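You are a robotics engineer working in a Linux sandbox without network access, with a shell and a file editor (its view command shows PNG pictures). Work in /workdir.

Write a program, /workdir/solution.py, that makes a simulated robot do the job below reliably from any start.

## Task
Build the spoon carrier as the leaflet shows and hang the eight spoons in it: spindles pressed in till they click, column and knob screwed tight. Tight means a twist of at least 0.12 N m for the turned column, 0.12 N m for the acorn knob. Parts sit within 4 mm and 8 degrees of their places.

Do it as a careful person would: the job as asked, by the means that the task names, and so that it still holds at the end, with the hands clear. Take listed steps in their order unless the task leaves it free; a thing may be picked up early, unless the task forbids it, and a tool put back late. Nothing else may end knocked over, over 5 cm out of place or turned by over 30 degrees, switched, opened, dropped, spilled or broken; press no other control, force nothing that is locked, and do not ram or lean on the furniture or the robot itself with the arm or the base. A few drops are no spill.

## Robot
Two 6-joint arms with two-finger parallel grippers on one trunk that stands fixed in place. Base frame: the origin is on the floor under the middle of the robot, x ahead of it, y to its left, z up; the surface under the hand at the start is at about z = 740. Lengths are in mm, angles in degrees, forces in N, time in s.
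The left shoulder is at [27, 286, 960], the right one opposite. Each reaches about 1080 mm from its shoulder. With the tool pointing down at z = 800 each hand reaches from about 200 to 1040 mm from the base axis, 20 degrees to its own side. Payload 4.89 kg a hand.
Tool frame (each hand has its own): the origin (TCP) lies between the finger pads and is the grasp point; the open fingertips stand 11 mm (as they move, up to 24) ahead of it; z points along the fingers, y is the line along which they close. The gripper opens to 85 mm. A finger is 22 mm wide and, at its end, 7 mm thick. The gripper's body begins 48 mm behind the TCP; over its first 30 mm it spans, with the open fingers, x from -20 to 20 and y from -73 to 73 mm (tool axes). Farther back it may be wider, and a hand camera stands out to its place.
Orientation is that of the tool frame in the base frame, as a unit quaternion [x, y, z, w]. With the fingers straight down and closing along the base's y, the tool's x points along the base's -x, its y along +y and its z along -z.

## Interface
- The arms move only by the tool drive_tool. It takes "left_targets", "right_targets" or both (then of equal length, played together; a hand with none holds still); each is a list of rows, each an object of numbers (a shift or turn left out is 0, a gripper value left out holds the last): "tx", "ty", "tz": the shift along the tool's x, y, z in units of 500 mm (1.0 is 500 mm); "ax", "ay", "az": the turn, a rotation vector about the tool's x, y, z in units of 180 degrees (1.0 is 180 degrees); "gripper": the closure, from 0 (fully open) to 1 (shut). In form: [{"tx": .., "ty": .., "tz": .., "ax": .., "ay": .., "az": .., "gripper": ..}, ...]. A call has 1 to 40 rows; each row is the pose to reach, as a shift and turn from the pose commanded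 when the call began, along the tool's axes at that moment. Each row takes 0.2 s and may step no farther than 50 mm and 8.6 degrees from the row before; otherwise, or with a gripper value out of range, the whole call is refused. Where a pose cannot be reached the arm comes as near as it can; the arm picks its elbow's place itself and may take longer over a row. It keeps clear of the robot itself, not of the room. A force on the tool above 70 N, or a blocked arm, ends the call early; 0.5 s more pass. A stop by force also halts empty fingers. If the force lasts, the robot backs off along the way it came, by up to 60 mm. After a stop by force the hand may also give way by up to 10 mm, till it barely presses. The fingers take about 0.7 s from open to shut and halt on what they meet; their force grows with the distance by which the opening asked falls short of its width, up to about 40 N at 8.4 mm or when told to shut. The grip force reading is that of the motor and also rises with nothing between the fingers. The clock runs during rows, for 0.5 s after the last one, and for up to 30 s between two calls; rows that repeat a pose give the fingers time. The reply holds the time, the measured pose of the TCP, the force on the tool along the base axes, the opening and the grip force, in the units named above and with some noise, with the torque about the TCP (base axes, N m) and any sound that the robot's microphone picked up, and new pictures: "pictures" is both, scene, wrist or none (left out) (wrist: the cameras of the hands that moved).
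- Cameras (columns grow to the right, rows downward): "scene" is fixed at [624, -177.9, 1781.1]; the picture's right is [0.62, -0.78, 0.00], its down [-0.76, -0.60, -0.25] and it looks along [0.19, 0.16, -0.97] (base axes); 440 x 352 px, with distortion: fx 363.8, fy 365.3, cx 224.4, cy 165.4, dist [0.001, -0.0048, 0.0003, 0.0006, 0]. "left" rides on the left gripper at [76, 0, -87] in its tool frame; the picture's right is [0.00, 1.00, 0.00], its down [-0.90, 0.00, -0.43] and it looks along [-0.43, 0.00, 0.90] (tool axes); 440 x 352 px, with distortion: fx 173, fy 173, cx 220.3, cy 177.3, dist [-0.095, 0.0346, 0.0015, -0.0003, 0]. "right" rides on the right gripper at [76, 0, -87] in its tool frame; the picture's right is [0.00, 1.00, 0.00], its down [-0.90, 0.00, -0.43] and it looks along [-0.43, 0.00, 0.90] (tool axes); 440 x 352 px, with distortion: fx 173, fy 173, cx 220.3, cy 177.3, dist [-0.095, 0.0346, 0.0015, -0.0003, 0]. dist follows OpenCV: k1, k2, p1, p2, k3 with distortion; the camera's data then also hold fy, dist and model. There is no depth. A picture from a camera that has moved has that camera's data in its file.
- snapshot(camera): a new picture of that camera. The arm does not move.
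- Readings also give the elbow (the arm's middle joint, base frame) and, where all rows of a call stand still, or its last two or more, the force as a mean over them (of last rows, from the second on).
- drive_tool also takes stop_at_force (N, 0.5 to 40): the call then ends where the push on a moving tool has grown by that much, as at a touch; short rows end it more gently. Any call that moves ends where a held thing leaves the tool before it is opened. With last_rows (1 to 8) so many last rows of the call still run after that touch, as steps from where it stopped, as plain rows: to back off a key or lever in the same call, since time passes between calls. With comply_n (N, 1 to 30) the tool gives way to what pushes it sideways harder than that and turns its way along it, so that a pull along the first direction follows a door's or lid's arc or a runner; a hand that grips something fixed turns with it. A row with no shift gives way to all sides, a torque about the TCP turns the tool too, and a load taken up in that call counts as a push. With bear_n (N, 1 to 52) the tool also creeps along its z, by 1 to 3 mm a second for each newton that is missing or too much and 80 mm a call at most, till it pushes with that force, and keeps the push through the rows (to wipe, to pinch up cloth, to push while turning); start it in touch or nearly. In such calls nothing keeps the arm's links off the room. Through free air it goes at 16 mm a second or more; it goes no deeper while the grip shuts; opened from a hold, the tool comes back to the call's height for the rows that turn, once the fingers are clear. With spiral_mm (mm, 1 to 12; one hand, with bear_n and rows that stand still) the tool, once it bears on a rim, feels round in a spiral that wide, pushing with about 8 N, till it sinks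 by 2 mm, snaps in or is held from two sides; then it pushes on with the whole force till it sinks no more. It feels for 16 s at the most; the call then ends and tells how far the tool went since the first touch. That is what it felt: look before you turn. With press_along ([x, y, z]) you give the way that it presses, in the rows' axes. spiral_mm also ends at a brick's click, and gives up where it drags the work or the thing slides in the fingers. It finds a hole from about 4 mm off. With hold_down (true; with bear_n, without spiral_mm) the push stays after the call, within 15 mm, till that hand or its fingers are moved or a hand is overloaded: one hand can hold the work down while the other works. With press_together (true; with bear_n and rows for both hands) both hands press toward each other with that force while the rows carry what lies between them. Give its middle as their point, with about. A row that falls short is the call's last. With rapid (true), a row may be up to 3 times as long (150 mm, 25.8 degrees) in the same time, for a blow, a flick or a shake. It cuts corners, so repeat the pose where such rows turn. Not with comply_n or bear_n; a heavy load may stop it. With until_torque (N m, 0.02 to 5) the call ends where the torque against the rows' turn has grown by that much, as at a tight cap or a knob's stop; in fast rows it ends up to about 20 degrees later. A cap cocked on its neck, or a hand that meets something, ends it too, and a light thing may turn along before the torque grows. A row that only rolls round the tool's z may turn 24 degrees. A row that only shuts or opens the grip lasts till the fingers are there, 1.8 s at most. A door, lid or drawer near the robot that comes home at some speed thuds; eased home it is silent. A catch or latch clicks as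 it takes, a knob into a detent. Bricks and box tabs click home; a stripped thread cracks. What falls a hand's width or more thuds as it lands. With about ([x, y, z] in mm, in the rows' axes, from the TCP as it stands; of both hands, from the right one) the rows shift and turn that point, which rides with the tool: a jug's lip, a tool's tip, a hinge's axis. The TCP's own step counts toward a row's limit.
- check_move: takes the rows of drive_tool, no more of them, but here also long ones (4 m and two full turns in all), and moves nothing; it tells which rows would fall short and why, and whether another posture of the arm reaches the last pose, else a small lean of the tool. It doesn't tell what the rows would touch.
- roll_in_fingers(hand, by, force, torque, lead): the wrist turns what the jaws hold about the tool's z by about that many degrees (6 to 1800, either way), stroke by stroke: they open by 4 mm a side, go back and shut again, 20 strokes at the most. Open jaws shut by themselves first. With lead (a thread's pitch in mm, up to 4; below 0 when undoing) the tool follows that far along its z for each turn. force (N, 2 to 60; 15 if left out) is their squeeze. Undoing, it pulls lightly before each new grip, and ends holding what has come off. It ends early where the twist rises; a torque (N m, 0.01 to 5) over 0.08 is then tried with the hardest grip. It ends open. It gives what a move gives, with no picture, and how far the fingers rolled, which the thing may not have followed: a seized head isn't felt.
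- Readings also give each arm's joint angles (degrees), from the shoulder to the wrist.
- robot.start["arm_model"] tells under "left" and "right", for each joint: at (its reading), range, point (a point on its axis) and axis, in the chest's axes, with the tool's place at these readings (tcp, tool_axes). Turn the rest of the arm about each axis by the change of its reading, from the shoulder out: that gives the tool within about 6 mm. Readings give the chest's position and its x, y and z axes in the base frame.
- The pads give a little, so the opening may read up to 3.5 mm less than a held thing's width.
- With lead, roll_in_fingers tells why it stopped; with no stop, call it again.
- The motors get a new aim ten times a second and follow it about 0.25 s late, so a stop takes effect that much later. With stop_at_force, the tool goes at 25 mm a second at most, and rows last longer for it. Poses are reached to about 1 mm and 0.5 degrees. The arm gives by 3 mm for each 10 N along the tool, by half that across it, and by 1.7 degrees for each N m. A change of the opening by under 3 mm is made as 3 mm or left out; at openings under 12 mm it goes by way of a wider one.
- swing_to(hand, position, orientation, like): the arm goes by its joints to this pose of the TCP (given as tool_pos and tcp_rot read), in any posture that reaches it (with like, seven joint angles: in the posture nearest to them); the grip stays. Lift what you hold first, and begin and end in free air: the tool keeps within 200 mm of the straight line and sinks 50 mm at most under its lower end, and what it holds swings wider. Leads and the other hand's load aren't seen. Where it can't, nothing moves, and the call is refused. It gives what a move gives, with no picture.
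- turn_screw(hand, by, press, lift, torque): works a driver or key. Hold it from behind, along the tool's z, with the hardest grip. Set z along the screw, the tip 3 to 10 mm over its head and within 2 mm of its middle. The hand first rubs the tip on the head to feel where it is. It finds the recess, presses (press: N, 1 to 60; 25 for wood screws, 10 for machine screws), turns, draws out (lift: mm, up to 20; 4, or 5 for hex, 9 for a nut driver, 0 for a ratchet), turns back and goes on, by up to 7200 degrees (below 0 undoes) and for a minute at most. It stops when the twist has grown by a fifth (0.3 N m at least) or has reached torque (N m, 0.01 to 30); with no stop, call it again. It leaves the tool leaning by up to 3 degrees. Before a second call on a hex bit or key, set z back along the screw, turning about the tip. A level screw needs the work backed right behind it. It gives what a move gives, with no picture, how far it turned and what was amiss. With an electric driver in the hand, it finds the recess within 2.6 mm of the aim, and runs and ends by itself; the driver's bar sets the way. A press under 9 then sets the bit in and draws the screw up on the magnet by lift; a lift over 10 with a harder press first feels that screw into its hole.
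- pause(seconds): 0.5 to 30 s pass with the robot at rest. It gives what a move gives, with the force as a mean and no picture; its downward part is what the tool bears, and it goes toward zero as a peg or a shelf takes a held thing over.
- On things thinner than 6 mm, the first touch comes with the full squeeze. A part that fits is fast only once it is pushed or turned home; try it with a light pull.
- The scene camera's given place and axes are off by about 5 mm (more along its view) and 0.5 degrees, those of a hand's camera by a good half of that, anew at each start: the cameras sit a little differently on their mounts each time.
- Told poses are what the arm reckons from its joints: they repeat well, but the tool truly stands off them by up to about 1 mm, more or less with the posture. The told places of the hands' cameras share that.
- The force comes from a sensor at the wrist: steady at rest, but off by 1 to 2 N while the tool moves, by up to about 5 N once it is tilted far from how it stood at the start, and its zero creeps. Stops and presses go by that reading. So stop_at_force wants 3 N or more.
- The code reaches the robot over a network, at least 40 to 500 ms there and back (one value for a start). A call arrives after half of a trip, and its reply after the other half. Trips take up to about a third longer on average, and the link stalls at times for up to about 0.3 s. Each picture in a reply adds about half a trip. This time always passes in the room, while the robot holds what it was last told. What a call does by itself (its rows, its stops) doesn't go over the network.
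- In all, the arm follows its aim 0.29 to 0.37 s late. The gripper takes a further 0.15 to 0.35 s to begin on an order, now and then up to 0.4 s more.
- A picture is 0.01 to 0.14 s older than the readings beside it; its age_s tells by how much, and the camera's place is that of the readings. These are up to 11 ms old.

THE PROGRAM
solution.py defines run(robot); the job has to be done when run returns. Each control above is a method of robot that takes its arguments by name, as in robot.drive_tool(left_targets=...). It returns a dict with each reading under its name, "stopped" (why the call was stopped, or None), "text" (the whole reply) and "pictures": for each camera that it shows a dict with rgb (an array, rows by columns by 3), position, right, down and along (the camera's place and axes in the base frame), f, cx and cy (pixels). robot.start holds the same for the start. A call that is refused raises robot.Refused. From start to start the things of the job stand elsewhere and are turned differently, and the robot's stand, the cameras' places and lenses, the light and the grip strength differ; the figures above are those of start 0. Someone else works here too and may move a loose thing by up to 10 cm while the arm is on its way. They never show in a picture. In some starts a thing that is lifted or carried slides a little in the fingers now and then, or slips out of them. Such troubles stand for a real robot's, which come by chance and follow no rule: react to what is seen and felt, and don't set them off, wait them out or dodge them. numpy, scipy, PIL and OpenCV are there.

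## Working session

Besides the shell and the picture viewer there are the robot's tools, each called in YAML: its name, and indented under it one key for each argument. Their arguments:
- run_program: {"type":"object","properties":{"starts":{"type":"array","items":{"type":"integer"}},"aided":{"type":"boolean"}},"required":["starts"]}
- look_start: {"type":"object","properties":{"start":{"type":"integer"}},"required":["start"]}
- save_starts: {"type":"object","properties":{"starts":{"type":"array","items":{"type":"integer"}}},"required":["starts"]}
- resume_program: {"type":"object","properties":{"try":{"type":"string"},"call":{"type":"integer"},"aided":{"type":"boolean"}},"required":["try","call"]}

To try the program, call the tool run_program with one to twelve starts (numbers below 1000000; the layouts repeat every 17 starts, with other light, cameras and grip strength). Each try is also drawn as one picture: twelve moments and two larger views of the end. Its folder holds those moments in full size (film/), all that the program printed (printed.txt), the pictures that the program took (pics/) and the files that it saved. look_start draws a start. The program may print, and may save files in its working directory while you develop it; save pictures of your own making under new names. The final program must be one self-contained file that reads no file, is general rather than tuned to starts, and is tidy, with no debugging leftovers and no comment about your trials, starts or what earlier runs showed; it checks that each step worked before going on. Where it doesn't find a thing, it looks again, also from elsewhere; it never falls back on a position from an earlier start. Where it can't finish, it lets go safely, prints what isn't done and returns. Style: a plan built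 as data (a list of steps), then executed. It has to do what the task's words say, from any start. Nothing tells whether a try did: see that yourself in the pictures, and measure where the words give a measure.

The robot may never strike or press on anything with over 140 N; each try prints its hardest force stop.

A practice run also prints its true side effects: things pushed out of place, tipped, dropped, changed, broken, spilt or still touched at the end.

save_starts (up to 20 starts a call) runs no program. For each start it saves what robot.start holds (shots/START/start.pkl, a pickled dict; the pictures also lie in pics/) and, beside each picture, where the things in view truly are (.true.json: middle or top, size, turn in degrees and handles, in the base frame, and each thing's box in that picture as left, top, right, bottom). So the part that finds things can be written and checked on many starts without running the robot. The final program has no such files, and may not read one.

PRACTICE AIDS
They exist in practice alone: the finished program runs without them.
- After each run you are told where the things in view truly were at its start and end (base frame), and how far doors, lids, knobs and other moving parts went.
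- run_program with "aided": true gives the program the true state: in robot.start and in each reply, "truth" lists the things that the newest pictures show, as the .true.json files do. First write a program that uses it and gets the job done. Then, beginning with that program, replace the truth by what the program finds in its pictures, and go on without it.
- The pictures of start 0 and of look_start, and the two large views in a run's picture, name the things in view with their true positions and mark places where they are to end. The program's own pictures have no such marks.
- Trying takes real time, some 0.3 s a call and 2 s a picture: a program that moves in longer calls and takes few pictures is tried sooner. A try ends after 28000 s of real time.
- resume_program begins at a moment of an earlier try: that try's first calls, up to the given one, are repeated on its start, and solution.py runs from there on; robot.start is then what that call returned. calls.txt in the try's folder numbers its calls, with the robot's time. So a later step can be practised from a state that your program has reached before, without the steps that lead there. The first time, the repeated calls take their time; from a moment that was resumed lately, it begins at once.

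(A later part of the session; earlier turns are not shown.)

```bash
cd /workdir && cat src/f_plan.py src/g_arm.py
```

```text
# ---------------------------------------------------------------- planning

BACK_OFF = 45.0
REGRASP = 3.0


class World:
    """What is known of the table: its things, its front edge and where the carrier is to stand."""

    def __init__(self):
        self.things, self.front, self.site = [], None, None

    def all(self, kind):
        return [thing for thing in self.things if thing.kind is kind]

    def one(self, kind):
        return self.all(kind)[0]

    def mounted(self, kind):
        return [thing for thing in self.all(kind) if thing.holder is self.one(ASSEMBLY[kind][0])]

    def carrier(self):
        """The part by which the carrier is best seen from above."""
        return self.one(SLOTTED if self.mounted(SLOTTED) else FOOT)

    def update(self, thing, T):
        """Takes over a measured pose; the foot follows the wheel that stands over it."""
        if thing.holder is not None:
            thing.holder.put(pose((at(T) - at(thing.pose)) * (1, 1, 0)) @ thing.holder.pose)
        if upright(T) and upright(thing.pose):
            period = thing.kind.period or 1
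            T = T @ turn(Z, period * round(bearing((inverse(T) @ thing.pose)[:3, 0]) / period))
        thing.put(T, thing.holder, thing.lost)

    def seats(self, table, kind):
        """The empty seats for a kind of part, out of ASSEMBLY or SUPPLY."""
        holder, places, *lengths = table[kind]
        taken = [at(part.local) for part in self.all(kind) if part.holder is self.one(holder)]
        return [Seat(self.one(holder), local, *lengths) for local in places
                if all(norm(place - at(local)) > 12 for place in taken)]

    def without(self, *things):
        return [thing for thing in self.things if thing not in things]

    def inland(self, points):
        """How far each point lies behind the table's front edge."""
        return (points - at(self.front)) @ self.front[:3, 0]

    def room(self, tools, links, gap, but=(), load=None, far=30.0):
        """For each tool pose: the room between arm and things, and that over the table."""
        spheres = hand_spheres(gap)
        if load is not None:
            points = apply(load.local, load.kind.points)
            spheres, but = np.r_[spheres, np.c_[points, np.full(len(points), 2)]], (*but, load)
        centres = np.concatenate([apply(tools, spheres[:, :3]), links], -2)
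        radii = np.r_[spheres[:, 3], np.full(links.shape[-2], LINK_RADIUS)]
        room = distance(self.without(*but), centres, radii + far) - radii
        return room.min(-1), (centres[..., 2] - radii).min(-1) - TABLE

    def price(self, hand, tools, gap, but=(), load=None, wanted=10.0):
        """The cost of each series of tool poses; endless where one is out of reach or touches something."""
        stand = posture(hand, tools)
        cost = np.full(len(tools), np.inf)
        able = stand.possible.all(1) & (np.ptp(stand.roll, axis=1) < 90)
        if able.any():
            room, height = (a.min(1) for a in self.room(tools[able], stand.links[able], gap, but, load, wanted))
            ease = stand.strain[able].max(1) + np.abs(stand.roll[able, 0]) / 300
            cost[able] = np.where((room > 0.8) & (height > 0.3), ease + 5 * (1 - room / wanted) ** 2, np.inf)
        return cost

    def route(self, hand, start, goal, gap, load=None):
        """Rows of tool poses that lead from start to goal through free air, with a load kept over the table."""
        ends = np.array([start, goal])
        stand = posture(hand, ends)
        if not stand.possible[1]:
            raise Trouble("a pose is out of reach")
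        at_ends = np.minimum(*self.room(ends, stand.links, gap, load=load))
        for margin, count, inland in ((24, 0, 70), (24, 160, 70), (14, 240, 40), (6, 500, 15), (4, 700, -200)):
            ways = [detour(hand, start, goal) for _ in range(count)] or [ends]
            for way in sorted(ways, key=lambda way: travelled(way).sum()):
                if not posture(hand, way[1:]).possible.all():
                    continue
                if load is not None and self.inland(at(way)).min() < min(*self.inland(at(ends)), inland):
                    continue
                legs = [between(hand, a, b, 7, 2.4) for a, b in zip(way, way[1:])]
                poses = np.concatenate([[start], *legs])
                gone = np.r_[0, travelled(poses).cumsum()]
                stand = posture(hand, poses)
                if not stand.possible[gone > 20].all() or np.abs(np.diff(stand.roll)).max() > 30:
                    continue
                room = np.minimum(*self.room(poses, stand.links, gap, load=load))
                need = np.minimum(at_ends[0] + 0.15 * gone, at_ends[1] + 0.15 * (gone[-1] - gone))
                if (room > np.minimum(need - 1.5, margin)).all():
                    return thin(poses, room, np.cumsum([len(leg) for leg in legs]))
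        raise Trouble("no free way was found")


def travelled(poses):
    """The length of each step between poses, a degree counting as 2 mm."""
    steps = inverse(poses[:-1]) @ poses[1:]
    return np.hypot(norm(at(steps)), 2 * norm(rotation_vector(steps)))


def detour(hand, start, goal):
    """A random way over one or two waypoints that lie higher or nearer to the robot."""
    shares = RANDOM.uniform(0, 1, 1) if RANDOM.random() < 0.3 else (RANDOM.uniform(-0.3, 0.4, 2) + (0, 0.9)).clip(0, 1)
    turned = np.sort(np.where(RANDOM.random(len(shares)) < 0.6, shares, RANDOM.random(len(shares))))
    points, top = between(hand, start, goal, shares=turned), RANDOM.uniform(880, 1130)
    for point, share in zip(points, shares):
        place = at(start) + share * (at(goal) - at(start))
        home = unit((shoulder(hand) - place) * (1, 1, 0))
        pull, stray, lean = RANDOM.random(3) < (0.4, 0.3, 0.3)
        place += pull * RANDOM.uniform(0, 160) * home + stray * RANDOM.normal(0, 70, 3)
        place[2] = max(place[2], top + RANDOM.normal(0, 20))
        point[:] = pose(place, (turn(np.cross(Z, home), lean * RANDOM.uniform(0, 30)) @ point)[:3, :3])
    return np.array([start, *points, goal])


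def thin(poses, room, stops):
    """Picks rows out of a fine path: shorter ones where there is little room, and a rest at each corner."""
    steps = inverse(poses[:-1]) @ poses[1:]
    shares = np.maximum(norm(at(steps)) / 43, norm(rotation_vector(steps)) / 7.6) / np.clip(room[1:] / 28, 0.35, 1)
    rows, filled = [], 0
    for i, share in enumerate(shares):
        if filled + share > 1 and filled:
            rows, filled = rows + [poses[i]], 0
        filled += share
        if i + 1 in stops:
            rows, filled = rows + [poses[i + 1]] * 2, 0
    return np.array(rows)


@dataclass
class Move:
    """One part brought to one seat: take and give are its turns about its own axis at the two ends."""
    hand: str
    part: Thing
    grasp: Grasp
    take: np.ndarray
    seat: Seat
    give: np.ndarray


def seat_of(part):
    """The place that a part is in now, as a seat."""
    in_hole = part.kind in SUPPLY and abs(part.pose[2, 2]) > 0.5
    return Seat(part.holder, part.local, *SUPPLY[part.kind][2:] if in_hole else ())


def handling(world, kind, seats, but, grasps=None, hands=HANDS):
    """Costs and best turns, by hand, grasp and seat, of taking a part from a seat or setting it there."""
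    grasps = grasps or kind.grasps
    parts = (np.array([seat.pose for seat in seats])[:, None] @ kind.turns).reshape(-1, 1, 4, 4)
    rises = np.repeat([seat.rise for seat in seats], len(kind.turns))
    exacting = np.repeat([seat.in_carrier for seat in seats], len(kind.turns))
    costs = np.full((len(hands), len(grasps), len(parts)), np.inf)
    for (i, hand), (j, hold) in itertools.product(enumerate(hands), enumerate(grasps)):
        tools = parts @ hold.pose
        able = np.flatnonzero((slant(-tools[:, 0, :3, 2]) < 95) & (np.abs(tools[:, 0, 2, 1]) < 0.6)
                              & (hold.firm | ~exacting))
        for gap in (hold.opening, hold.width):
            if len(able):
                poses = (tools[able] @ shift(Z, np.linspace(0, -BACK_OFF, 4)) if gap == hold.opening
                         else shift(Z, np.outer(rises[able], (0, 0.3, 0.65, 1))) @ tools[able])
                cost = world.price(hand, poses, gap, but)
                costs[i, j, able] = cost if gap == hold.opening else np.maximum(cost, costs[i, j, able])
                able = able[np.isfinite(cost)]
        costs[i, j] += hold.cost / 2
    costs = costs.reshape(len(hands), len(grasps), len(seats), len(kind.turns))
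    return costs.min(-1), costs.argmin(-1)


def free_spots(world, part, rest, count=30):
    """Seats on the bare table, near the carrier, for a part that rests in a given way."""
    x, y, yaw = grid(np.arange(670, 900, 25), np.arange(-500, 501, 25), [0] if upright(rest) else EIGHTHS)
    places = pose(np.stack([x, y, np.full(len(x), TABLE)], -1)) @ turn(Z, yaw) @ rest
    points = apply(places, part.kind.points)
    room = distance(world.without(part), points, 80).min(1)
    room = np.minimum(room, norm((points - world.site)[..., :2]).min(1) - 105)
    free = (room > 22) & (world.inland(points).min(1) > 40)
    cost = (50 - room).clip(0) / 10 + norm(at(places) - world.site) / 150 + RANDOM.uniform(0, 2, len(room))
    return [Seat(None, places[i]) for i in np.argsort(cost) if free[i]][:count]


def resting_places(world, part):
    """Seats where a part can wait: empty ones in the holder that it came in, and spots of the table."""
    seats = world.seats(SUPPLY, part.kind) if part.kind in SUPPLY else []
    if part.kind is SPOON:
        seats += [replace(seat, local=seat.local @ turn(Z, 180)) for seat in seats]
    return seats + [seat for rest in part.kind.rests for seat in free_spots(world, part, rest)]


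def plan_move(world, parts, seats, hand_in_use):
    """The next move that brings one of the parts to one of the seats, by way of resting places if need be."""
    kind, hands = parts[0].kind, list(HANDS)
    if not seats:
        raise Trouble(f"there is no free place for the {kind.name}")
    takes, take_turns = (np.concatenate(a, -1) for a in zip(*[handling(world, kind, [seat_of(p)], [p]) for p in parts]))
    takes += np.not_equal(hands, hand_in_use)[:, None, None]
    gives, give_turns = handling(world, kind, seats, parts if len(parts) == 1 else ())
    costs = takes[..., None] + gives[..., None, :]
    pairs = costs.min((0, 1))

    def remoteness(pair):
        hand = hands[costs[:, :, pair[0], pair[1]].min(1).argmin()]
        return norm(at(seats[pair[1]].pose) - shoulder(hand))

    matched = [pair for pair in zip(*linear_sum_assignment(pairs.clip(0, 30) ** 2)) if pairs[pair] < np.inf]
    p, s = max(matched, key=remoteness) if matched else (takes.min((0, 1)).argmin(), 0)
    direct = costs[..., p, s]
    rests = resting_places(world, parts[p]) if direct.min() > 12 else []
    if rests:
        waits, wait_turns = handling(world, kind, rests, [parts[p]])
        finish = gives.min(-1, keepdims=True)
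        for _ in range(3):
            onward = (waits + finish).min((0, 1)) + REGRASP
            finish = np.minimum(finish, (waits + onward).min(-1, keepdims=True))
        indirect = takes[..., p, None] + waits + onward
        if indirect.min() < direct.min():
            h, g, r = np.unravel_index(indirect.argmin(), indirect.shape)
            return Move(hands[h], parts[p], kind.grasps[g], kind.turns[take_turns[h, g, p]],
                        rests[r], kind.turns[wait_turns[h, g, r]])
    if not matched:
        return None
    h, g = np.unravel_index(direct.argmin(), direct.shape)
    return Move(hands[h], parts[p], kind.grasps[g], kind.turns[take_turns[h, g, p]],
                seats[s], kind.turns[give_turns[h, g, s]])


def plan_drag(world, part):
    """A hand, its pose with the shut fingertips on a lying part, and a pull that brings the part into the open."""
    others, points = world.without(part), apply(part.pose, part.kind.points)
    heading, length = grid(np.radians(np.arange(0, 360, 22.5)), (40, 80, 140))
    pulls = np.stack([length * np.cos(heading), length * np.sin(heading), 0 * length], -1)
    swept = points + pulls[:, None, None] * np.linspace(0, 1, 11)[:, None, None]
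    caught = (distance(others, swept + 2 * Z, 1) == 0).mean(-1)
    ends = swept[:, -1]
    openness = np.min([distance(others, ends + height * Z, 110).mean(1) for height in (50, 105)], 0)
    takes = handling(world, part.kind, [Seat(None, T) for T in pose(pulls) @ part.pose], [part])[0].min((0, 1))
    merit = openness / 12 - takes.clip(0, 20) / 2 - (length + ends[..., 0].max(1).clip(900)) / 50
    merit += RANDOM.uniform(0, 1, len(pulls))
    merit -= 30 * (caught.max(1) - caught[:, 0]) + (60 - world.inland(ends).min(1)).clip(0) / 3
    share, around, lean, roll = grid((0.15, 0.5, 0.8), np.arange(0, 360, 22.5), (0, 22, 42, 58), (0, 90, 180, 270))
    spots = apply(part.pose, np.outer(share * part.kind.length, Z))
    spots[:, 2] = [points[norm((points - spot)[:, :2]) < 14, 2].max(initial=spot[2]) for spot in spots]
    edge = np.outer(np.where(roll % 180, 7, 11) * (lean > 0), X) + fingertip(0) * Z
    tools = pose(spots) @ turn(Z, around) @ turn(Y, lean) @ DOWN @ pose(edge * (1, 1, -1)) @ turn(Z, roll)
    options = []
    for hand in HANDS:
        cost = world.price(hand, tools[:, None] @ shift(Z, np.linspace(0, -BACK_OFF, 4)), 0, [part])
        cost += lean / 30 + np.abs(share - 0.5) * 2
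        for i in np.argsort(cost)[:min(40, np.isfinite(cost).sum())]:
            ways = pose(pulls[:, None] * np.linspace(0.2, 1, 5)[:, None]) @ tools[i]
            total = cost[i] + world.price(hand, ways, 0, [part]) / 2 - merit
            options.append((total.min(), hand, tools[i], pulls[total.argmin()]))
    if not any(np.isfinite(option[0]) for option in options):
        raise Trouble(f"no hand gets at the {part.kind.name}")
    return min(options, key=lambda option: option[0])[1:]


def in_the_way(world, places):
    """For each loose part: whether it lies too near to a carrier at each of the places."""
    needed = {COLUMN: 80, SLOTTED: 72, SMALL: 78, KNOB: 112}
    outlines = {part: apply(part.pose, part.kind.points) for part in world.things if part.kind in needed}
    return {part: norm((points - places[..., None, :])[..., :2]).min(-1) < needed[part.kind]
            for part, points in outlines.items()}


def choose_site(world):
    """A place for the carrier that both hands reach, clear of the holders and of as many parts as can be."""
    foot = world.one(FOOT)
    places = np.r_[[at(foot.pose)], corners(np.arange(660, 830, 8), np.arange(-240, 241, 8), [TABLE])]
    reach = np.max([norm((places - shoulder(hand))[:, :2]) for hand in HANDS], 0)
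    cost = ((reach - 770).clip(0) / 32) ** 2 + 1.0 * (np.arange(len(places)) > 0)
    cost += ((88 - world.inland(places)).clip(0) / 8) ** 2
    for kind, wanted in ((RACK, 165), (BLOCK, 150), (LEAFLET, 220)):
        cost += ((wanted - distance(world.all(kind), places + 5 * Z, wanted)) / 25) ** 2
    return places[(cost + 1.5 * sum(in_the_way(world, places).values())).argmin()]


def viewpoint(world, hand, now, thing, earlier=(), load=None):
    """A tool pose from which the hand's camera sees a thing well, and from another side than before."""
    target = thing.middle
    near = 150 + 0.55 * min(thing.kind.size, 130)
    around, lean, heading, far = grid(EIGHTHS, (6, 18, 30, 42), EIGHTHS, (near, near + 45, near + 100))
    rays = pose(target) @ turn(Z, around) @ turn(Y, lean) @ turn(Z, heading - around) @ DOWN @ shift(Z, -far)
    tools = rays @ turn(Y, 9) @ pose(-CAMERA)
    cost = world.price(hand, tools[:, None], 85 if load is None else 30, load=load, wanted=28)
    cost += lean / 20 + (far - near) / 60
    sight = target + (at(rays) - target)[:, None] * np.linspace(0.05, 0.7, 14)[:, None]
    others = [other for other in world.without(load) if other.root is not thing.root]
    cost += 5 * (1 - distance(others, sight, 25).min(1) / 25)
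    for view in earlier:
        cost += 0.2 * (30 - np.degrees(np.arccos((rays[:, :3, 2] @ unit(target - view.eye)).clip(-1, 1)))).clip(0)
    cost += norm(at(tools) - at(now)) / 400 + norm(rotation_vector(inverse(now) @ tools)) / 100
    if not np.isfinite(cost.min()):
        raise Trouble(f"the {hand} hand can't get a look at the {thing.kind.name}")
    return tools[cost.argmin()]


# ---------------------------------------------------------------- moving

YIELD = 0.35  # How far the arm gives for each newton.


class Arm:
    """One arm with its gripper and camera."""

    def __init__(self, robot, name, world):
        self.robot, self.name, self.world = robot, name, world
        self.reply, self.sounds = robot.start, ""
        self.trim, self.table_colour = np.zeros(6), None
        self.home = pose((430, 520 * HANDS[name], 1060)) @ DOWN

    def reading(self, name):
        return np.array(self.reply[f"{self.name}_{name}"], float)

    @property
    def pose(self):
        return pose(self.reading("tool_pos"), Rotation.from_quat(self.reading("tcp_rot")).as_matrix())

    @property
    def gap(self):
        return float(self.reading("finger_gap"))

    @property
    def held(self):
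        return next((thing for thing in self.world.things if thing.holder is self), None)

    @property
    def clicked(self):
        return "snap" in self.sounds or "click" in self.sounds

    def call(self, control, **arguments):
        """Runs a control and returns why it was stopped, if it was."""
        part = self.held
        try:
            self.reply = getattr(self.robot, control)(**arguments)
        except self.robot.Refused as refusal:
            raise Trouble(f"{control} was refused: {refusal}") from None
        self.sounds += str(self.reply.get("heard") or "")
        if part is not None and (self.gap < 3 or "left the tool" in (self.reply["stopped"] or "")):
            part.put(shift(Z, TABLE - apply(part.pose, part.kind.points)[:, 2].min()) @ part.pose, lost=True)
            raise Trouble(f"the {part.kind.name} slipped out of the fingers")
        return self.reply["stopped"]

    def drive(self, poses, gap=None, **options):
        for first in range(0, len(poses), 21):
            steps = inverse(self.pose) @ np.array(poses[first:first + 21])
            rows = [dict(zip(("tx", "ty", "tz", "ax", "ay", "az"), map(float, row)))
                    for row in np.c_[at(steps) / 500, rotation_vector(steps) / 180]]
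            if gap is not None:
                rows = [dict(row, gripper=1 - gap / 85) for row in rows]
            stopped = self.call("drive_tool", **{f"{self.name}_targets": rows}, **options)
            if stopped:
                return stopped

    def arrive(self, poses, gap=None):
        stopped = self.drive(poses, gap)
        if not stopped and norm(at(self.pose) - at(poses[-1])) > 3:
            stopped = self.drive(between(self.name, self.pose, poses[-1], 20, 6))
        if norm(at(self.pose) - at(poses[-1])) > 6:
            raise Trouble(f"the {self.name} arm didn't arrive: {stopped}")

    def line(self, goal, stride=25):
        self.arrive([*between(self.name, self.pose, goal, stride, 6), goal])

    def travel(self, goal, gap=None):
        """Goes through free air; the fingers narrow on the way, but widen only at its end."""
        widen = gap is not None and gap > self.gap + 2
        on_the_way = None if widen else gap
        rows = self.world.route(self.name, self.pose, goal, self.gap if on_the_way is None else gap, self.held)
        self.arrive(rows, on_the_way)
        if widen:
            self.grip(gap)

    def feel(self, poses, force):
        """Follows poses until something is touched; tells whether that happened."""
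        return bool(self.drive(poses, stop_at_force=force))

    def lower(self, way, force=4):
        """Goes straight down till something is touched, by that way at the most."""
        return self.feel(shift(Z, -np.r_[np.arange(0, way, 3), way, way]) @ self.pose, force)

    def bear(self, force, rows, **options):
        """Pushes down with a force and eases off again."""
        if not self.drive([self.pose] * rows, bear_n=force, press_along=(-self.pose[2, :3]).tolist(), **options):
            self.drive([shift(Z, YIELD * force) @ self.pose] * 2)

    def grip(self, gap):
        self.drive([self.pose], gap)

    def back_off(self):
        self.line(self.pose @ shift(Z, -BACK_OFF), 16)

    def look(self):
        picture = self.robot.snapshot(camera=self.name)["pictures"][self.name]
        return View(picture, self.pose, self.gap, self.trim, self.table_colour)


class Cell:
    """Both arms and what they know; one arm works while the other waits at its home."""

    def __init__(self, robot):
        self.world = World()
        self.arms = {name: Arm(robot, name, self.world) for name in HANDS}
        self.arm = self.arms["left"]

    def use(self, hand):
        for arm in self.arms.values():
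            if arm.name != hand and norm(at(arm.pose) - at(arm.home)) > 20:
                arm.travel(arm.home)
        self.arm = self.arms.get(hand, self.arm)
        return self.arm

    def use_nearest(self, thing):
        if self.arm.held is not None:
            return self.arm
        return self.use(min(HANDS, key=lambda h: norm(thing.middle - shoulder(h)) - 60 * (h == self.arm.name)))
```

```bash
cd /workdir && cat src/h_job.py
```

```text
# ---------------------------------------------------------------- looking

WHOLE_TABLE = (620, 1130, -600, 680)

# For the left hand's camera, mirrored for the right: its place, and the tool's heading and lean.
OVERVIEWS = [((700, 260, 1090), 0, 8), ((840, 300, 1120), -95, 22), ((850, 150, 1130), -150, 10),
             ((830, 130, 1060), 80, 22)]


def overview(cell, scatter=0.0):
    """Pictures of the whole table from both hands; the first round also calibrates their cameras."""
    views = []
    for hand in sorted(HANDS, key=lambda hand: hand != cell.arm.name):
        arm, side, own = cell.use(hand), HANDS[hand], []
        for place, heading, lean in OVERVIEWS:
            place = np.multiply(place, (1, side, 1)) + RANDOM.uniform((-1, -1, 0), (0, 1, 0.3)) * scatter
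            tool = pose(place) @ turn(Z, heading * side) @ turn(Y, lean) @ DOWN @ pose(-CAMERA)
            if np.isfinite(cell.world.price(hand, tool[None, None], 85, wanted=20)[0]):
                arm.travel(tool, 85)
                own.append(arm.look())
        if arm.table_colour is None:
            arm.trim = calibrate(own)
            arm.table_colour = np.median([view.table_colour for view in own], 0)
        views += [View(view.picture, view.tool, 85, arm.trim, arm.table_colour) for view in own]
    return views


def survey(cell):
    """Finds all the things on the table."""
    views, things = overview(cell, 0.0 if cell.arm.table_colour is None else 60.0), []
    for kind in (LEAFLET, RACK, BLOCK, SLOTTED, SMALL, FOOT, COLUMN, KNOB):
        T, score = search(kind, views, things, (880, 1220, -400, 400) if kind is LEAFLET else WHOLE_TABLE)
        if score < kind.sure:
            raise Trouble(f"the {kind.name} wasn't found")
        if kind is BLOCK:
            spindles = [Layer("boxwood", moved(SPINDLE.pieces, *SUPPLY[SPINDLE][1]))]
            T = max(T, T @ turn(Z, 180), key=lambda T: fit(spindles, T, views, (1, 1, 0, 0, 0, 0), T)[1])
        things.append(Thing(kind, T))
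    cell.world.front, cell.world.things = front_edge(views, things), things
    for kind, (holder, places, *_) in SUPPLY.items():
        things += [Thing(kind, local, cell.world.one(holder)) for local in places]


def locate(world, thing, views, area):
    """The best account that the pictures give of a thing: its score, its pose, and its seat if it fell into one."""
    kind = thing.kind
    known = [other for other in world.without(thing) if not other.lost]
    family = [other for other in known if other.root is thing.root]
    others = [other for other in known if other not in family]
    alike = [other for other in others if other.kind.material in (kind.material, "paper")]
    views = [view.without(alike) for view in views]
    rests = None if thing.holder is None else [shift(Z, at(thing.local)[2])]
    T, score = search(kind, views, others, area, rests, family)
    accounts = [(score, T, None)]
    if kind in ASSEMBLY and thing.holder is None:
        guesses = [T, thing.pose] + (rods(kind, views, area) if kind.slender else [])
        for T, score in (fit_freely(kind, guess, views, others) for guess in guesses):
            accounts.append((0.85 * score - 0.02, T, None))
        for seat in world.seats(ASSEMBLY, kind) + (world.seats(SUPPLY, kind) if kind in SUPPLY else []):
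            if thing.lost and norm((at(seat.pose) - thing.middle)[:2]) < 60:
                for guess in seat.pose @ turn(Z, [-15, 0, 15] if kind.period == 45 else [0]):
                    T, score = fit(kind.layers, guess, views, (1.5, 1.5, 2, 1.5, 1.5, kind.slack[5]), guess, others)
                    accounts.append((score, T, seat))
    if kind.slender:
        accounts = [(score * min(filled(kind, T, views, others) / 0.75, 1) ** 2, T, seat)
                    for score, T, seat in accounts]
    score, T, seat = max(accounts, key=lambda account: account[0])
    return score, facing(T, views, others) if kind is SPOON and seat is None else T, seat


def find(cell, thing, arm=None):
    """Measures a thing from close by; if it isn't there, looks around it and then over the whole table."""
    world, arm, views = cell.world, arm or cell.use_nearest(thing), []
    wanted = 3 if thing.kind in SUPPLY or thing.lost else 2
    for _ in range(14):
        arm.travel(viewpoint(world, arm.name, arm.pose, thing, views, arm.held), 85 if arm.held is None else None)
        views.append(arm.look())
        if len(views) < wanted:
            continue
        before = thing.middle
        score, T, seat = locate(world, thing, views[-4:], np.repeat(before[:2], 2) + (-140, 140, -140, 140))
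        if score >= thing.kind.sure and seat is not None:
            return thing.put(seat.pose if thing.kind in SUPPLY else T, seat.holder)
        if score >= thing.kind.sure:
            world.update(thing, T)
            if norm(thing.middle - before) < 30:
                thing.lost = False
                return
            views = []
        elif len(views) > 4 and arm.held is None:
            score, T, _ = locate(world, thing, overview(cell, 60.0), WHOLE_TABLE)
            if score >= 0.6 * thing.kind.sure:
                world.update(thing, T)
            arm, views = cell.use_nearest(thing), []
    thing.lost = True
    raise Trouble(f"the {thing.kind.name} wasn't found")


def confirm(world, thing, view):
    """Tells whether one picture shows a thing about where it was, and corrects its pose."""
    slack = np.multiply(thing.kind.slack, (1, 1, 0, 0, 0, 1)).clip(0, 7 if thing.kind in DISCS else 1.5)
    T, score = fit(thing.kind.layers, thing.pose, [view], slack, pose(thing.middle), world.without(thing))
    if score < 0.8 * thing.kind.sure or norm(at(T @ thing.kind.middle) - thing.middle) > 12:
        thing.lost = True
    elif thing.kind in DISCS:
        world.update(thing, T)
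    return not thing.lost


# ---------------------------------------------------------------- handling

def close_on(arm, part, tool, hold):
    """Brings the open fingers around a part and shuts them."""
    arm.line(tool @ shift(Z, -BACK_OFF + 6))
    if arm.feel(tool @ shift(Z, np.r_[np.linspace(6 - BACK_OFF, 0, 10), 0]), 7) and norm(at(arm.pose) - at(tool)) > 3:
        problem = "the fingers met something on their way to"
    else:
        arm.grip(0)
        if abs(arm.gap - hold.width) < 4:
            return
        problem = "the fingers didn't close properly on"
        arm.grip(hold.opening)
    arm.back_off()
    part.root.lost = True
    part.put(part.pose, lost=True)
    raise Trouble(f"{problem} the {part.kind.name}")


def pick(arm, move):
    part, hold, origin = move.part, move.grasp, seat_of(move.part)
    arm.travel(part.pose @ move.take @ hold.pose @ shift(Z, -BACK_OFF), hold.opening)
    if not confirm(arm.world, part.root, arm.look()):
        raise Trouble(f"the {part.root.kind.name} isn't where it was")
    close_on(arm, part, part.pose @ move.take @ hold.pose, hold)
    local = inverse(arm.pose) @ part.pose @ move.take
    part.local, part.holder = shift(Y, -at(local @ hold.pose)[1]) @ local, arm
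    arm.line(shift(Z, origin.rise) @ arm.pose, 14)


def settle(arm, tool, seat):
    """Lowers the held part by feel till the tool is at a pose; where the part lands on a rim, feels for the hole."""
    def above():
        return at(arm.pose)[2] - at(tool)[2]

    arm.line(shift(Z, seat.depth + 11) @ tool, 18)
    for _ in range(4):
        touched, rim = arm.lower(above() + 7), above()
        if not touched or rim < seat.play or arm.held.kind is SPOON:
            return touched and rim < seat.play
        arm.bear(8, 2, spiral_mm=4)
        if above() > rim - 3:
            break
    return False


def press(arm, deep):
    """Presses the held spindle till it clicks; it gets the hard pushes only where it stands deep enough."""
    for force in (20, 32, 44) if deep else (20,):
        if not arm.clicked:
            arm.bear(force, 7)
    return arm.clicked


def place(cell, seat, give, hold):
    """Sets the held part into a seat and lets go; where it doesn't go in, it tries on either side of that spot."""
    arm, world = cell.arm, cell.world
    part = arm.held
    watch = seat.holder is not None and part.kind in SUPPLY and slant(-(seat.pose @ hold.pose)[:3, 2]) < 45
    offsets = [(0, 0, 0), (0, 0, 0), (3, 0, 0), (-3, 0, 0), (0, 3, 0), (0, -3, 0)][:6 if part.kind is SPOON else 4]
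    for offset in offsets:
        def tool():
            return seat.pose @ give @ pose(offset) @ inverse(part.local)

        arm.travel(shift(Z, seat.rise) @ tool())
        if watch and not confirm(world, seat.holder, arm.look()):
            find(cell, seat.holder, arm)
            continue
        arm.line(shift(Z, seat.rise) @ tool())
        arm.sounds = ""
        seated = settle(arm, tool(), seat)
        if seat.in_carrier and part.kind is SPINDLE:
            seated = press(arm, seated)
        if seated or not seat.in_carrier and offset == offsets[-1]:
            if seated and seat.holder is not None:
                part.put(seat.pose, seat.holder)
            else:
                part.put(part.pose, lost=not seated)
            arm.grip(hold.opening)
            arm.back_off()
            return
        arm.line(shift(Z, seat.rise) @ tool(), 14)
    raise Trouble(f"the {part.kind.name} didn't go into its place")


def drag(cell, part):
    """Pulls a part that the fingers can't get around into the open, under their shut tips."""
    hand, tool, pull = plan_drag(cell.world, part)
    arm = cell.use(hand)
    arm.travel(shift(Z, 6) @ tool @ shift(Z, -BACK_OFF), 0)
    arm.line(shift(Z, 6) @ tool, 14)
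    part.lost = True
    if arm.lower(12):
        start = arm.pose
        arm.feel(pose(np.linspace(0, 1, 20)[:, None] * pull - 2 * Z) @ start, 20)
        part.local = pose((at(arm.pose) - at(start)) * (1, 1, 0)) @ part.local
    arm.line(shift(Z, 8) @ arm.pose)
    arm.back_off()


def carry(cell, parts, seats):
    """Brings one of the parts to one of the seats; first measures what the working hand hasn't seen yet."""
    world, fresh = cell.world, set()
    for _ in range(16):
        move = plan_move(world, parts, seats, cell.arm.name)
        if move is None:
            if parts[0].holder is not None:
                raise Trouble(f"no way was found to take a {parts[0].kind.name} to its place")
            drag(cell, parts[0])
            find(cell, parts[0])
            fresh = {cell.arm}
            continue
        arm, part, seat = cell.use(move.hand), move.part, move.seat
        if part.holder is None and arm not in fresh:
            find(cell, part, arm)
            if seat.holder is not None:
                find(cell, world.carrier() if seat.in_carrier else seat.holder, cell.use(move.hand))
            fresh.add(arm)
        elif part.holder is not None and arm not in part.holder.seen_by:
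            find(cell, part.holder, arm)
            part.holder.seen_by.add(arm)
        else:
            pick(arm, move)
            place(cell, seat, move.give, move.grasp)
            if seat in seats:
                return
            parts, fresh = [part], set()
    raise Trouble(f"the {parts[0].kind.name} didn't get to its place")


def mount(cell, kind, count=1):
    """Sees to it that so many parts of a kind sit in the carrier; a stray one goes first if a hand can take it."""
    world = cell.world
    while len(world.mounted(kind)) < count:
        seats = world.seats(ASSEMBLY, kind)
        stock = [part for part in world.all(kind) if part.holder is not None and part not in world.mounted(kind)]
        choices = [[part] for part in world.all(kind) if part.holder is None] + [stock] * bool(stock)
        ready = (parts for parts in choices if len(choices) == 1 or plan_move(world, parts, seats, cell.arm.name))
        carry(cell, next(ready, choices[0]), seats)


def from_above(cell, part, hold):
    """Chooses a hand, and its pose in a mounted part's frame, for turning that part from above."""
    tools = (part.pose @ part.kind.turns @ hold.pose)[:, None] @ shift(Z, np.linspace(0, -BACK_OFF, 4))
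    costs = np.array([cell.world.price(hand, tools, hold.opening, [part]) + 2 * (hand != cell.arm.name)
                      + np.abs(posture(hand, tools[:, 0]).roll) / 50 for hand in HANDS])
    if not np.isfinite(costs.min()):
        raise Trouble(f"no hand reaches the {part.kind.name} from above")
    h, k = np.unravel_index(costs.argmin(), costs.shape)
    return cell.use(list(HANDS)[h]), part.kind.turns[k] @ hold.pose


# ---------------------------------------------------------------- the steps of the job

LEAD = 1.25  # The pitch of both threads.
SNUG, TIGHT = 0.14, 0.2  # In N m; the task asks for 0.12.


def set_foot(cell):
    """Clears a site that both hands reach and sets the foot there."""
    world, foot = cell.world, cell.world.one(FOOT)
    world.site = choose_site(world)
    for part, near in in_the_way(world, world.site).items():
        if near:
            carry(cell, [part], resting_places(world, part))
    if norm(at(foot.pose) - world.site) > 6:
        carry(cell, [foot], [Seat(None, pose(world.site))])
    # The slots are to lie on either side of the one heading that the wrist can't roll to.
    hand = min(HANDS, key=lambda hand: norm(world.one(RACK).middle - shoulder(hand)))
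    roll = posture(hand, pose(world.site + 160 * Z) @ DOWN).roll
    foot.put(pose((*at(foot.pose)[:2], TABLE)) @ turn(Z, 22.5 - HANDS[hand] * roll))


def stand_knob(cell):
    """Stands the knob up near the site while the carrier isn't in the way, so that it can be taken from above."""
    knob = cell.world.one(KNOB)
    if upright(knob.pose):
        find(cell, knob)
    if not upright(knob.pose):
        carry(cell, [knob], free_spots(cell.world, knob, pose(), 12))


def twist(arm):
    """Bears down, so that the foot can't spin, and turns slowly; tells whether the torque rose to TIGHT."""
    arm.grip(0)
    stopped = arm.drive(shift(Z, -3) @ arm.pose @ turn(Z, np.arange(-2, 19).clip(0) * 0.6), until_torque=TIGHT)
    if not stopped:
        arm.drive([shift(Z, 2.5) @ arm.pose] * 2)
    return "torque grew" in (stopped or "")


def screw_on(cell, kind, hold, turns):
    """Stands the column or the knob on its thread and screws it tight."""
    mount(cell, kind)
    world, part = cell.world, cell.world.one(kind)
    arm, grip = from_above(cell, part, hold)
    arm.travel(part.pose @ grip @ shift(Z, -BACK_OFF), hold.opening)
    if not confirm(world, world.carrier(), arm.look()):
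        raise Trouble("the carrier isn't where it was")
    close_on(arm, part, part.pose @ grip, hold)
    seated, stops, tight = ASSEMBLY[kind][1][0] @ shift(Z, -turns * LEAD), 0, False
    for _ in range(int(turns / 2) + 5):
        to_go = (at(part.local) - at(seated))[2] / LEAD * 360
        stopped = arm.call("roll_in_fingers", hand=arm.name, by=float(np.clip(to_go + 90, 180, 720)), lead=LEAD,
                           torque=SNUG, force=25)
        part.local = shift(Z, -arm.reply["fingers rolled"] / 360 * LEAD) @ part.local
        stops = stops + 1 if "rose to the torque" in (stopped or "") else 0
        tight = (stopped or to_go < 0) and twist(arm) or stops == 2
        if tight:
            break
    arm.grip(hold.opening)
    arm.back_off()
    if not tight:
        raise Trouble(f"the {kind.name} didn't get tight")
    part.local = seated


def press_home(cell, part):
    """Presses a spindle that has fallen into a hole of the wheel."""
    hold = SPINDLE.grasps[0]
    arm, grip = from_above(cell, part, hold)
    arm.travel(part.pose @ grip @ shift(Z, -BACK_OFF), hold.opening)
    close_on(arm, part, part.pose @ grip, hold)
    arm.sounds = ""
    press(arm, True)
    arm.grip(hold.opening)
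    arm.back_off()


def clear_hands(cell):
    cell.use(None)


def recover(cell):
    """After a mishap: sets down what is held and looks for what isn't where it was."""
    world, arm = cell.world, cell.arm
    if arm.held is not None:
        part = arm.held
        hold = Grasp(inverse(part.local), arm.gap, arm.gap + 13)
        seats = resting_places(world, part)
        costs, turns = handling(world, part.kind, seats, [part], [hold], [arm.name])
        if not np.isfinite(costs.min()):
            raise Trouble(f"there is nowhere to set down the {part.kind.name}")
        place(cell, seats[costs.argmin()], part.kind.turns[turns.flat[costs.argmin()]], hold)
    for thing in world.things:
        if thing.lost and (thing.kind is FOOT or thing.kind in SUPPLY):
            find(cell, world.carrier())
        if thing.lost:
            find(cell, thing)
            if thing in world.mounted(SPINDLE):
                press_home(cell, thing)


def let_go(cell):
    """Lowers what is still held till it touches, opens the fingers and takes both hands away."""
    arm = cell.arm
    try:
        if arm.held is not None:
            arm.lower(at(arm.pose)[2] - TABLE - 10)
            arm.held.put(arm.held.pose)
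            arm.grip(min(arm.gap + 16, 85))
            arm.back_off()
        clear_hands(cell)
    except Trouble as trouble:
        print(f"The hands could not be taken away: {trouble}.")


@dataclass
class Step:
    name: str
    action: object
    arguments: tuple = ()


PLAN = [
    Step("find the parts", survey),
    Step("set the foot where both hands reach it", set_foot),
    Step("stand the knob ready", stand_knob),
    Step("screw the column tight onto the foot", screw_on, (COLUMN, grasp(0, 135, 14, 14, room=20), 4.0)),
    Step("slide the slotted wheel onto the column", mount, (SLOTTED,)),
    *[Step(f"press in spindle {n}", mount, (SPINDLE, n)) for n in range(1, 9)],
    Step("set the small wheel onto the spindles", mount, (SMALL,)),
    Step("screw the knob tight", screw_on, (KNOB, grasp(0, 17, 27, 15), 6.4)),
    *[Step(f"hang spoon {n}", mount, (SPOON, n)) for n in range(1, 9)],
    Step("take the hands away", clear_hands),
]
ATTEMPTS = 6


def attempt(cell, step):
    """Carries out a step, again after a mishap; tells whether it was done."""
    for _ in range(ATTEMPTS):
        try:
            recover(cell)
            step.action(cell, *step.arguments)
            return True
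        except Trouble as trouble:
            print(f"While trying to {step.name}: {trouble}.")
    return False


def run(robot):
    cell = Cell(robot)
    for index, step in enumerate(PLAN):
        if not attempt(cell, step):
            let_go(cell)
            print("Not done: " + "; ".join(step.name for step in PLAN[index:-1]) + ".")
            return
    print("The carrier is built and the eight spoons hang in it.")
```

```bash
cd /workdir && cat dev.py mk.sh build.sh ed.py lg.sh vw.py; ls
```

```text
# ================================================================ DEVELOPMENT WRAPPER
import pickle, time, traceback, os, contextlib, io
np.set_printoptions(precision=1, suppress=True, linewidth=200)
LOGF = None
STATE = dict(n=0, truth=None, clock=0)
TRUE_NAME = {"foot": "round foot", "column": "turned column", "knob": "acorn knob", "slotted wheel": "slotted wheel",
             "small wheel": "small wheel", "spindle": "turned spindle", "spoon": "boxwood spoon"}
KINDS = {k.name: k for k in (LEAFLET, RACK, BLOCK, SLOTTED, SMALL, FOOT, COLUMN, KNOB, SPINDLE, SPOON)}


def log(*a):
    LOGF.write(" ".join(str(x) for x in a) + "\n"); LOGF.flush()


class Proxy:
    def __init__(s, robot):
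        s.r, s.start, s.Refused = robot, robot.start, robot.Refused

    def __getattr__(s, name):
        def f(**k):
            STATE["n"] += 1
            try:
                rep = getattr(s.r, name)(**k)
            except s.r.Refused as e:
                log(" ", STATE["n"], name, "REFUSED", e); raise
            h = k.get("hand") or k.get("camera") or ("left" if "left_targets" in k else "right")
            if rep.get("truth") is not None: STATE["truth"] = rep["truth"]
            opt = {a: b for a, b in k.items() if "targets" not in a and a not in ("hand", "camera")}
            rows = k.get(h + "_targets")
            if name != "snapshot":
                q = Rotation.from_quat(rep[h + "_tcp_rot"]).as_matrix()
                log(" ", STATE["n"], f"{rep['clock']:.0f}s", h[0], name[:5], len(rows) if rows else "", opt or "", np.array(rep[h + "_tool_pos"]),
                    f"lean{slant(-q[:, 2]):.0f}", "F", np.array(rep[h + "_wrist_force"]), f"Tz{rep[h + '_ft_torque'][2]:.2f}", "gap", rep[h + "_finger_gap"],
                    *(["STOP", rep["stopped"]] if rep["stopped"] else []), *(["HEARD", rep["heard"]] if rep.get("heard") else []),
                    *(["rolled", rep.get("fingers rolled")] if name == "roll_in_fingers" else []))
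                STATE["clock"] = rep["clock"]
                extra = [l for l in rep["text"].split("\n") if l.split(":")[0] not in rep and "joints allow" not in l and l != rep["stopped"] and not l.startswith("stopped")]
                extra += [f"{a}={b}" for a, b in rep.items() if not a.startswith(("left_", "right_", "chest")) and a not in ("text", "pictures", "clock", "stopped", "truth", "heard", "fingers rolled", "strokes") and "joints allow" not in a and not a.startswith("stopped in")]
                if extra: log("     TEXT", extra)
            return rep
        return f


def dump_world(world):
    ix = lambda h: None if h is None else world.things.index(h) if isinstance(h, Thing) else h.name
    return dict(things=[(t.kind.name, t.local.copy(), ix(t.holder), t.lost, False, t.pose.copy()) for t in world.things],
                front=world.front, site=world.site)


def error(thing):
    tr = STATE["truth"]
    if not tr: return ""
    tr = tr["things"] if isinstance(tr, dict) else tr
    if thing.kind in (BLOCK, RACK):
        kids = [t for t in CELL.world.things if t.holder is thing]
        return "kid " + error(kids[0]) if kids else ""
    c = [t for t in tr if t["name"] == TRUE_NAME.get(thing.kind.name)]
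    if not c: return "(no truth)"
    t = min(c, key=lambda t: norm(thing.middle - t["centre"]))
    out = f"err {thing.middle - t['centre']} tilt {slant(thing.pose[:3, 2]):.0f}/{t['tilt']}"
    if thing.kind is SPOON: out += f" yaw {bearing(thing.pose[:3, 0]):.0f},{bearing(thing.pose[:3, 2]):.0f}/{t['yaw']} xz {thing.pose[2, 0]:.1f}"
    if thing.kind.period == 45: out += f" dyaw {wrap(bearing(thing.pose[:3, 0]) - t['yaw'], 45):.1f}"
    return out


def instrument():
    g = globals()
    _look, _fit = Arm.look, fit
    scores = []

    def look(arm):
        v = _look(arm)
        pickle.dump(dict(pic={k: x for k, x in v.picture.items() if k != "rgb"}, png=cv2.imencode(".png", v.picture["rgb"])[1], hand=arm.name, tool=v.tool, gap=arm.gap, trim=arm.trim,
                         colour=arm.table_colour, truth=STATE["truth"], world=dump_world(arm.world)), open(f"v{STATE['n']:04d}.pkl", "wb"))
        log(" ", STATE["n"], "look")
        return v
    Arm.look = look

    def fit2(*a, **k):
        r = _fit(*a, **k); scores.append(round(r[1], 2)); return r
    g["fit"] = fit2

    def traced(name, thing_of, show_scores=True):
        f = g[name]

        def w(*a, **k):
            th = thing_of(*a); before = th.pose.copy(); scores.clear()
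            try:
                return f(*a, **k)
            finally:
                d = inverse(before) @ th.pose
                log(name.upper(), th.kind.name, scores if show_scores else max(scores or [0]), "moved", th.middle - at(before @ th.kind.middle),
                    f"{norm(rotation_vector(d)):.1f}deg", error(th))
        g[name] = w
    traced("confirm", lambda w, t, *a: t)
    traced("find", lambda c, t, *a: t, False)
    _locate = locate

    def locate2(w, th, *a):
        r = _locate(w, th, *a); log("  locate", th.kind.name, at(r[1] @ th.kind.middle), f"tilt {slant(r[1][:3, 2]):.0f} {r[0]:.2f}", "seat" if r[2] else ""); return r
    g["locate"] = locate2
    _pick = pick

    def pick2(arm, m):
        log("PICK", m.part.kind.name, arm.name, "grasp", [x is m.grasp for x in m.part.kind.grasps].index(True), m.part.middle, "->", at(m.seat.pose), m.seat.holder and m.seat.holder.kind.name)
        return _pick(arm, m)
    g["pick"] = pick2
    _settle = settle

    def settle2(arm, tool, seat):
        r = _settle(arm, tool, seat); log("SETTLE", r, at(arm.pose) - at(tool)); return r
    g["settle"] = settle2
    _drag = drag

    def drag2(cell, part):
        before = part.middle; log("DRAG", part.kind.name, before); _drag(cell, part); log("DRAGGED to", part.middle)
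    g["drag"] = drag2
    _twist = twist

    def twist2(*a):
        r = _twist(*a); log("TWIST", r); return r
    g["twist"] = twist2
    _init = Trouble.__init__

    def init(s, *a):
        _init(s, *a); log("TROUBLE", *a, "<", " ".join(f.name for f in traceback.extract_stack()[-8:-1] if f.name not in ("w", "f")))
    Trouble.__init__ = init


def dropper(cell, seed):
    """practice only: opens the fingers at a random moment of chosen carries, to exercise the recovery"""
    rng = np.random.default_rng(seed)
    plan = {k: set(rng.choice(8 if k in ("spindle", "spoon") else 1, n, replace=False).tolist()) for k, n in DROPS.items()} if rng.random() < DROP_SHARE else {}
    log("DROPPLAN", plan)
    g = globals(); _pick, _call, _mount = pick, Arm.call, mount
    count, fuse = {}, [None]

    def pick3(arm, m):
        k = m.part.kind.name; n = count.get(k, 0)
        fresh = m.part.holder is not None or m.part.kind not in SUPPLY
        count[k] = n + fresh
        fuse[0] = rng.uniform(0.4, 4.2) if fresh and n in plan.get(k, ()) else None
        return _pick(arm, m)

    def call3(arm, control, **o):
        key = arm.name + "_targets"
        if fuse[0] is not None and arm.held is not None and key in o and "gripper" not in o[key][0] and "bear_n" not in o:
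            rows = o[key]
            if len(rows) * 0.2 + 1.0 > fuse[0]:
                i = int(fuse[0] / 0.2); fuse[0] = None
                rows = (rows + rows[-1:] * 9)[:i + 4]
                rows = [dict(r, gripper=1 - (arm.gap + 10) / 85) if n >= i else r for n, r in enumerate(rows)]
                part = arm.held; local = part.local; part.put(part.pose)
                _call(arm, control, **{key: rows})
                part.local, part.holder = local, arm
                log("DEVDROP", arm.held.kind.name, arm.held.middle)
                return arm.drive([arm.pose], 0)
            fuse[0] -= len(rows) * 0.2 + 1.0
        return _call(arm, control, **o)

    def mount3(cell, kind, count=1):
        return _mount(cell, kind, count - (8 - len(cell.world.all(kind)) if kind in SUPPLY else 0))
    g["pick"], Arm.call = pick3, call3
    for st in PLAN:
        if st.action is _mount: st.action = mount3


def run(robot):
    global LOGF, CELL
    LOGF = open("log.txt", "w")
    instrument()
    CELL = cell = Cell(Proxy(robot))
    first = 0
    if DROPS: dropper(cell, int(robot.start["left_tool_pos"][0] * 10 + robot.start["right_tool_pos"][0] * 1000))
    if RESUME:
        s = pickle.load(open(RESUME, "rb")); first = s["step"]; STATE["n"] = s["n"]
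        w = cell.world; w.front, w.site = s["world"]["front"], s["world"]["site"]
        w.things = [Thing(KINDS[t[0]], t[1], None, t[3]) for t in s["world"]["things"]]
        for th, t in zip(w.things, s["world"]["things"]):
            th.holder = None if t[2] is None else cell.arms[t[2]] if isinstance(t[2], str) else w.things[t[2]]
        for h, (trim, col) in s["cams"].items(): cell.arms[h].trim, cell.arms[h].table_colour = trim, col
        cell.arm = cell.arms[s["arm"]]
    for index, step in enumerate(PLAN):
        if index < first or index in SKIP: continue
        if index > LAST: print("stopped before", step.name); return
        log("STEP", index, step.name, "call", STATE["n"], f"cpu {time.process_time():.0f}")
        pickle.dump(dict(step=index, n=STATE["n"], world=dump_world(cell.world), arm=cell.arm.name,
                         cams={h: (a.trim, a.table_colour) for h, a in cell.arms.items()}), open(f"s{index:02d}.pkl", "wb"))
        try:
            with contextlib.redirect_stdout(io.StringIO()): ok = attempt(cell, step)
        except Exception:
            log(traceback.format_exc()); print("CRASH", traceback.format_exc()[-400:]); return
        strays = [t for t in cell.world.things if t.kind in SUPPLY and t.holder is None]
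        if not ok and DROPS and strays and cell.arm.held is None:
            log("GIVEN UP ON", strays[0].kind.name); print("gave up a", strays[0].kind.name); cell.world.things.remove(strays[0]); continue
        if not ok:
            let_go(cell); print("NOT DONE", step.name); log("NOT DONE"); return
    if DROPS:
        try:
            for hand, heading in (("left", 50), ("right", -50)):
                arm = cell.use(hand)
                arm.travel(pose(at(cell.world.one(FOOT).pose) + 90 * Z) @ turn(Z, -heading) @ turn(Y, -62) @ DOWN @ shift(Z, -260) @ turn(Z, 0) @ pose(-CAMERA * (1, 1, 0)), 85); arm.look()
            cell.use(None)
        except Trouble: pass
    log("DONE"); print("DONE", STATE["clock"])
# usage: [DROPS="{...}"] [SHARE=0.6] [SKIP="(..)"] sh mk.sh [LAST] [RESUME]
cd /workdir; sh build.sh; cat sol.py dev.py > solution.py
echo "LAST = ${1:-99}" >> solution.py
echo "DROPS = ${DROPS:-None}; DROP_SHARE = ${SHARE:-1}; SKIP = ${SKIP:-()}" >> solution.py
if [ -n "$2" ]; then echo "RESUME = '$2'" >> solution.py; else echo "RESUME = None" >> solution.py; fi
python -c "import ast;ast.parse(open('solution.py').read())"
cd /workdir; cat src/[a-z]_*.py > sol.py
def sub(p,a,b):
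    s=open('/workdir/src/'+p).read(); assert s.count(a)==1,(p,s.count(a),a); open('/workdir/src/'+p,'w').write(s.replace(a,b))
def between_(p,a,z,b):
    s=open('/workdir/src/'+p).read(); i=s.index(a); j=s.index(z,i); open('/workdir/src/'+p,'w').write(s[:i]+b+s[j:])
# usage: sh lg.sh RUN FROMSTEP TOSTEP [all]
d=$(ls -d /workdir/runs/*$1 | tail -1)
awk "/^STEP $2 /,/^STEP $3 /" $d/log.txt | if [ -z "$4" ]; then grep -v "^  [0-9]* .* drive [0-9]*  \|'stop_at_force': 7.*gap [0-9.]*$\|^  search"; else cat; fi | grep -v " look$" | sed -e "s/'lead': 1.25, //" -e "s/np.float64//g" -e "s/; the commanded.*one//" -e "s/; the commanded.*//" -e "s/, 'press_along.*]}/}/" -e "s/stopped in row//" -e "s/the force on the tool changed by as much as was asked/force/" -e "s/<.* attempt/</" -e "s/moved \[0. 0. 0.\] 0.0deg//" -e "s/'stop_at_force': /sf/" -e "s/the .* tool went since the first touch//" -e "s/([a-z]* hand)//" -e "s/  */ /g" | cut -c1-190
import sol,pickle,glob,sys,os
from sol import *
np.set_printoptions(precision=1,suppress=True,linewidth=170)
KINDS={k.name:k for k in (LEAFLET,RACK,BLOCK,SLOTTED,SMALL,FOOT,COLUMN,KNOB,SPINDLE,SPOON)}
TRUE_NAME = {"foot": "round foot", "column": "turned column", "knob": "acorn knob", "slotted wheel": "slotted wheel","small wheel": "small wheel", "spindle": "turned spindle", "spoon": "boxwood spoon"}
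class A:
    def __init__(s,name,T,gap,world): s.name,s.pose,s.gap,s.world=name,T,gap,world
    @property
    def held(s): return next((t for t in s.world.things if t.holder is s),None)
def rd(run): return glob.glob(f'/workdir/runs/*{run}')[-1] if not os.path.isdir(run) else run
def calls(run): return [int(f[-8:-4]) for f in sorted(glob.glob(rd(run)+'/v*.pkl'))]
def load(run,n):
    d=pickle.load(open(f'{rd(run)}/v{n:04d}.pkl','rb'));pic=dict(d['pic'],rgb=cv2.imdecode(d['png'],1))
    v=View(pic,d['tool'],d['gap'],d['trim'],d['colour']);w=World();w.front,w.site=d['world']['front'],d['world']['site']
    arm=A(d['hand'],d['tool'],d['gap'],w)
    w.things=[Thing(KINDS[t[0]],t[1],None,t[3]) for t in d['world']['things']]
    for th,t in zip(w.things,d['world']['things']): th.holder=None if t[2] is None else arm if isinstance(t[2],str) else w.things[t[2]]
    tr=d['truth'];v.truth=(tr['things'] if isinstance(tr,dict) else tr) or []
    return v,w,arm
def draw(v,items,centre,half=60,k=4,text=''):
    im=cv2.resize(v.picture['rgb'][...,::-1],None,fx=k,fy=k,interpolation=cv2.INTER_CUBIC)
    for (layers,T),col in zip(items,[(255,255,0),(255,0,255),(0,255,0),(0,0,255)]*9):
        for L in layers:
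            if L.pieces: P,o,n=v.outline([apply(T,p) for p in L.pieces]);uv=v.project(P)+o
            else: uv=v.project(apply(T,L.spots))
            for u in ((uv+.5)*k-.5).round().astype(int): cv2.circle(im,tuple(map(int,u)),1,col,-1)
    c=(v.project(np.array(centre,float))*k).astype(int).clip(0,(440*k,352*k))
    im=np.pad(im,((half*k,)*2,(half*k,)*2,(0,0)))[c[1]:c[1]+2*half*k,c[0]:c[0]+2*half*k].copy()
    cv2.putText(im,str(text),(3,14),0,.5,(255,255,255));return im
def sheet(ims,cols):
    ims=list(ims)
    while len(ims)%cols: ims.append(ims[0]*0)
    cv2.imwrite('/workdir/tmp/m.png',np.vstack([np.hstack(ims[i:i+cols]) for i in range(0,len(ims),cols)]))
__pycache__
build.sh
cal1.py
crop.py
data.py
dev.py
dims.py
ds.py
ed.py
fake.py
kin.py
lg.sh
lib0.py
lib1.py
lib2.py
m2.py
m3.py
m4.py
meas.py
mk.sh
mont.py
pics
runs
shots
sigcheck.py
sol.py
solution.py
src
src_old1
src_old2
src_old3
start0
t1.py
t2.py
t3.py
t4.py
t5.py
t6.py
t7.py
t8.py
tmp
tt.py
u1.py
u2.py
u3.py
u4.py
u5.py
u6.py
u7.py
u8.py
u9.py
v1.py
v2.py
vw.py
w1.py
w2.py
w3.py
x1.py
x2.py
x3.py
x4.py
x5.py
x6.py
x7.py
y1.py
y2.py
z1.py
z2.py
z3.py
z4.py
z5.py
z6.py
z7.py
z8.py
```

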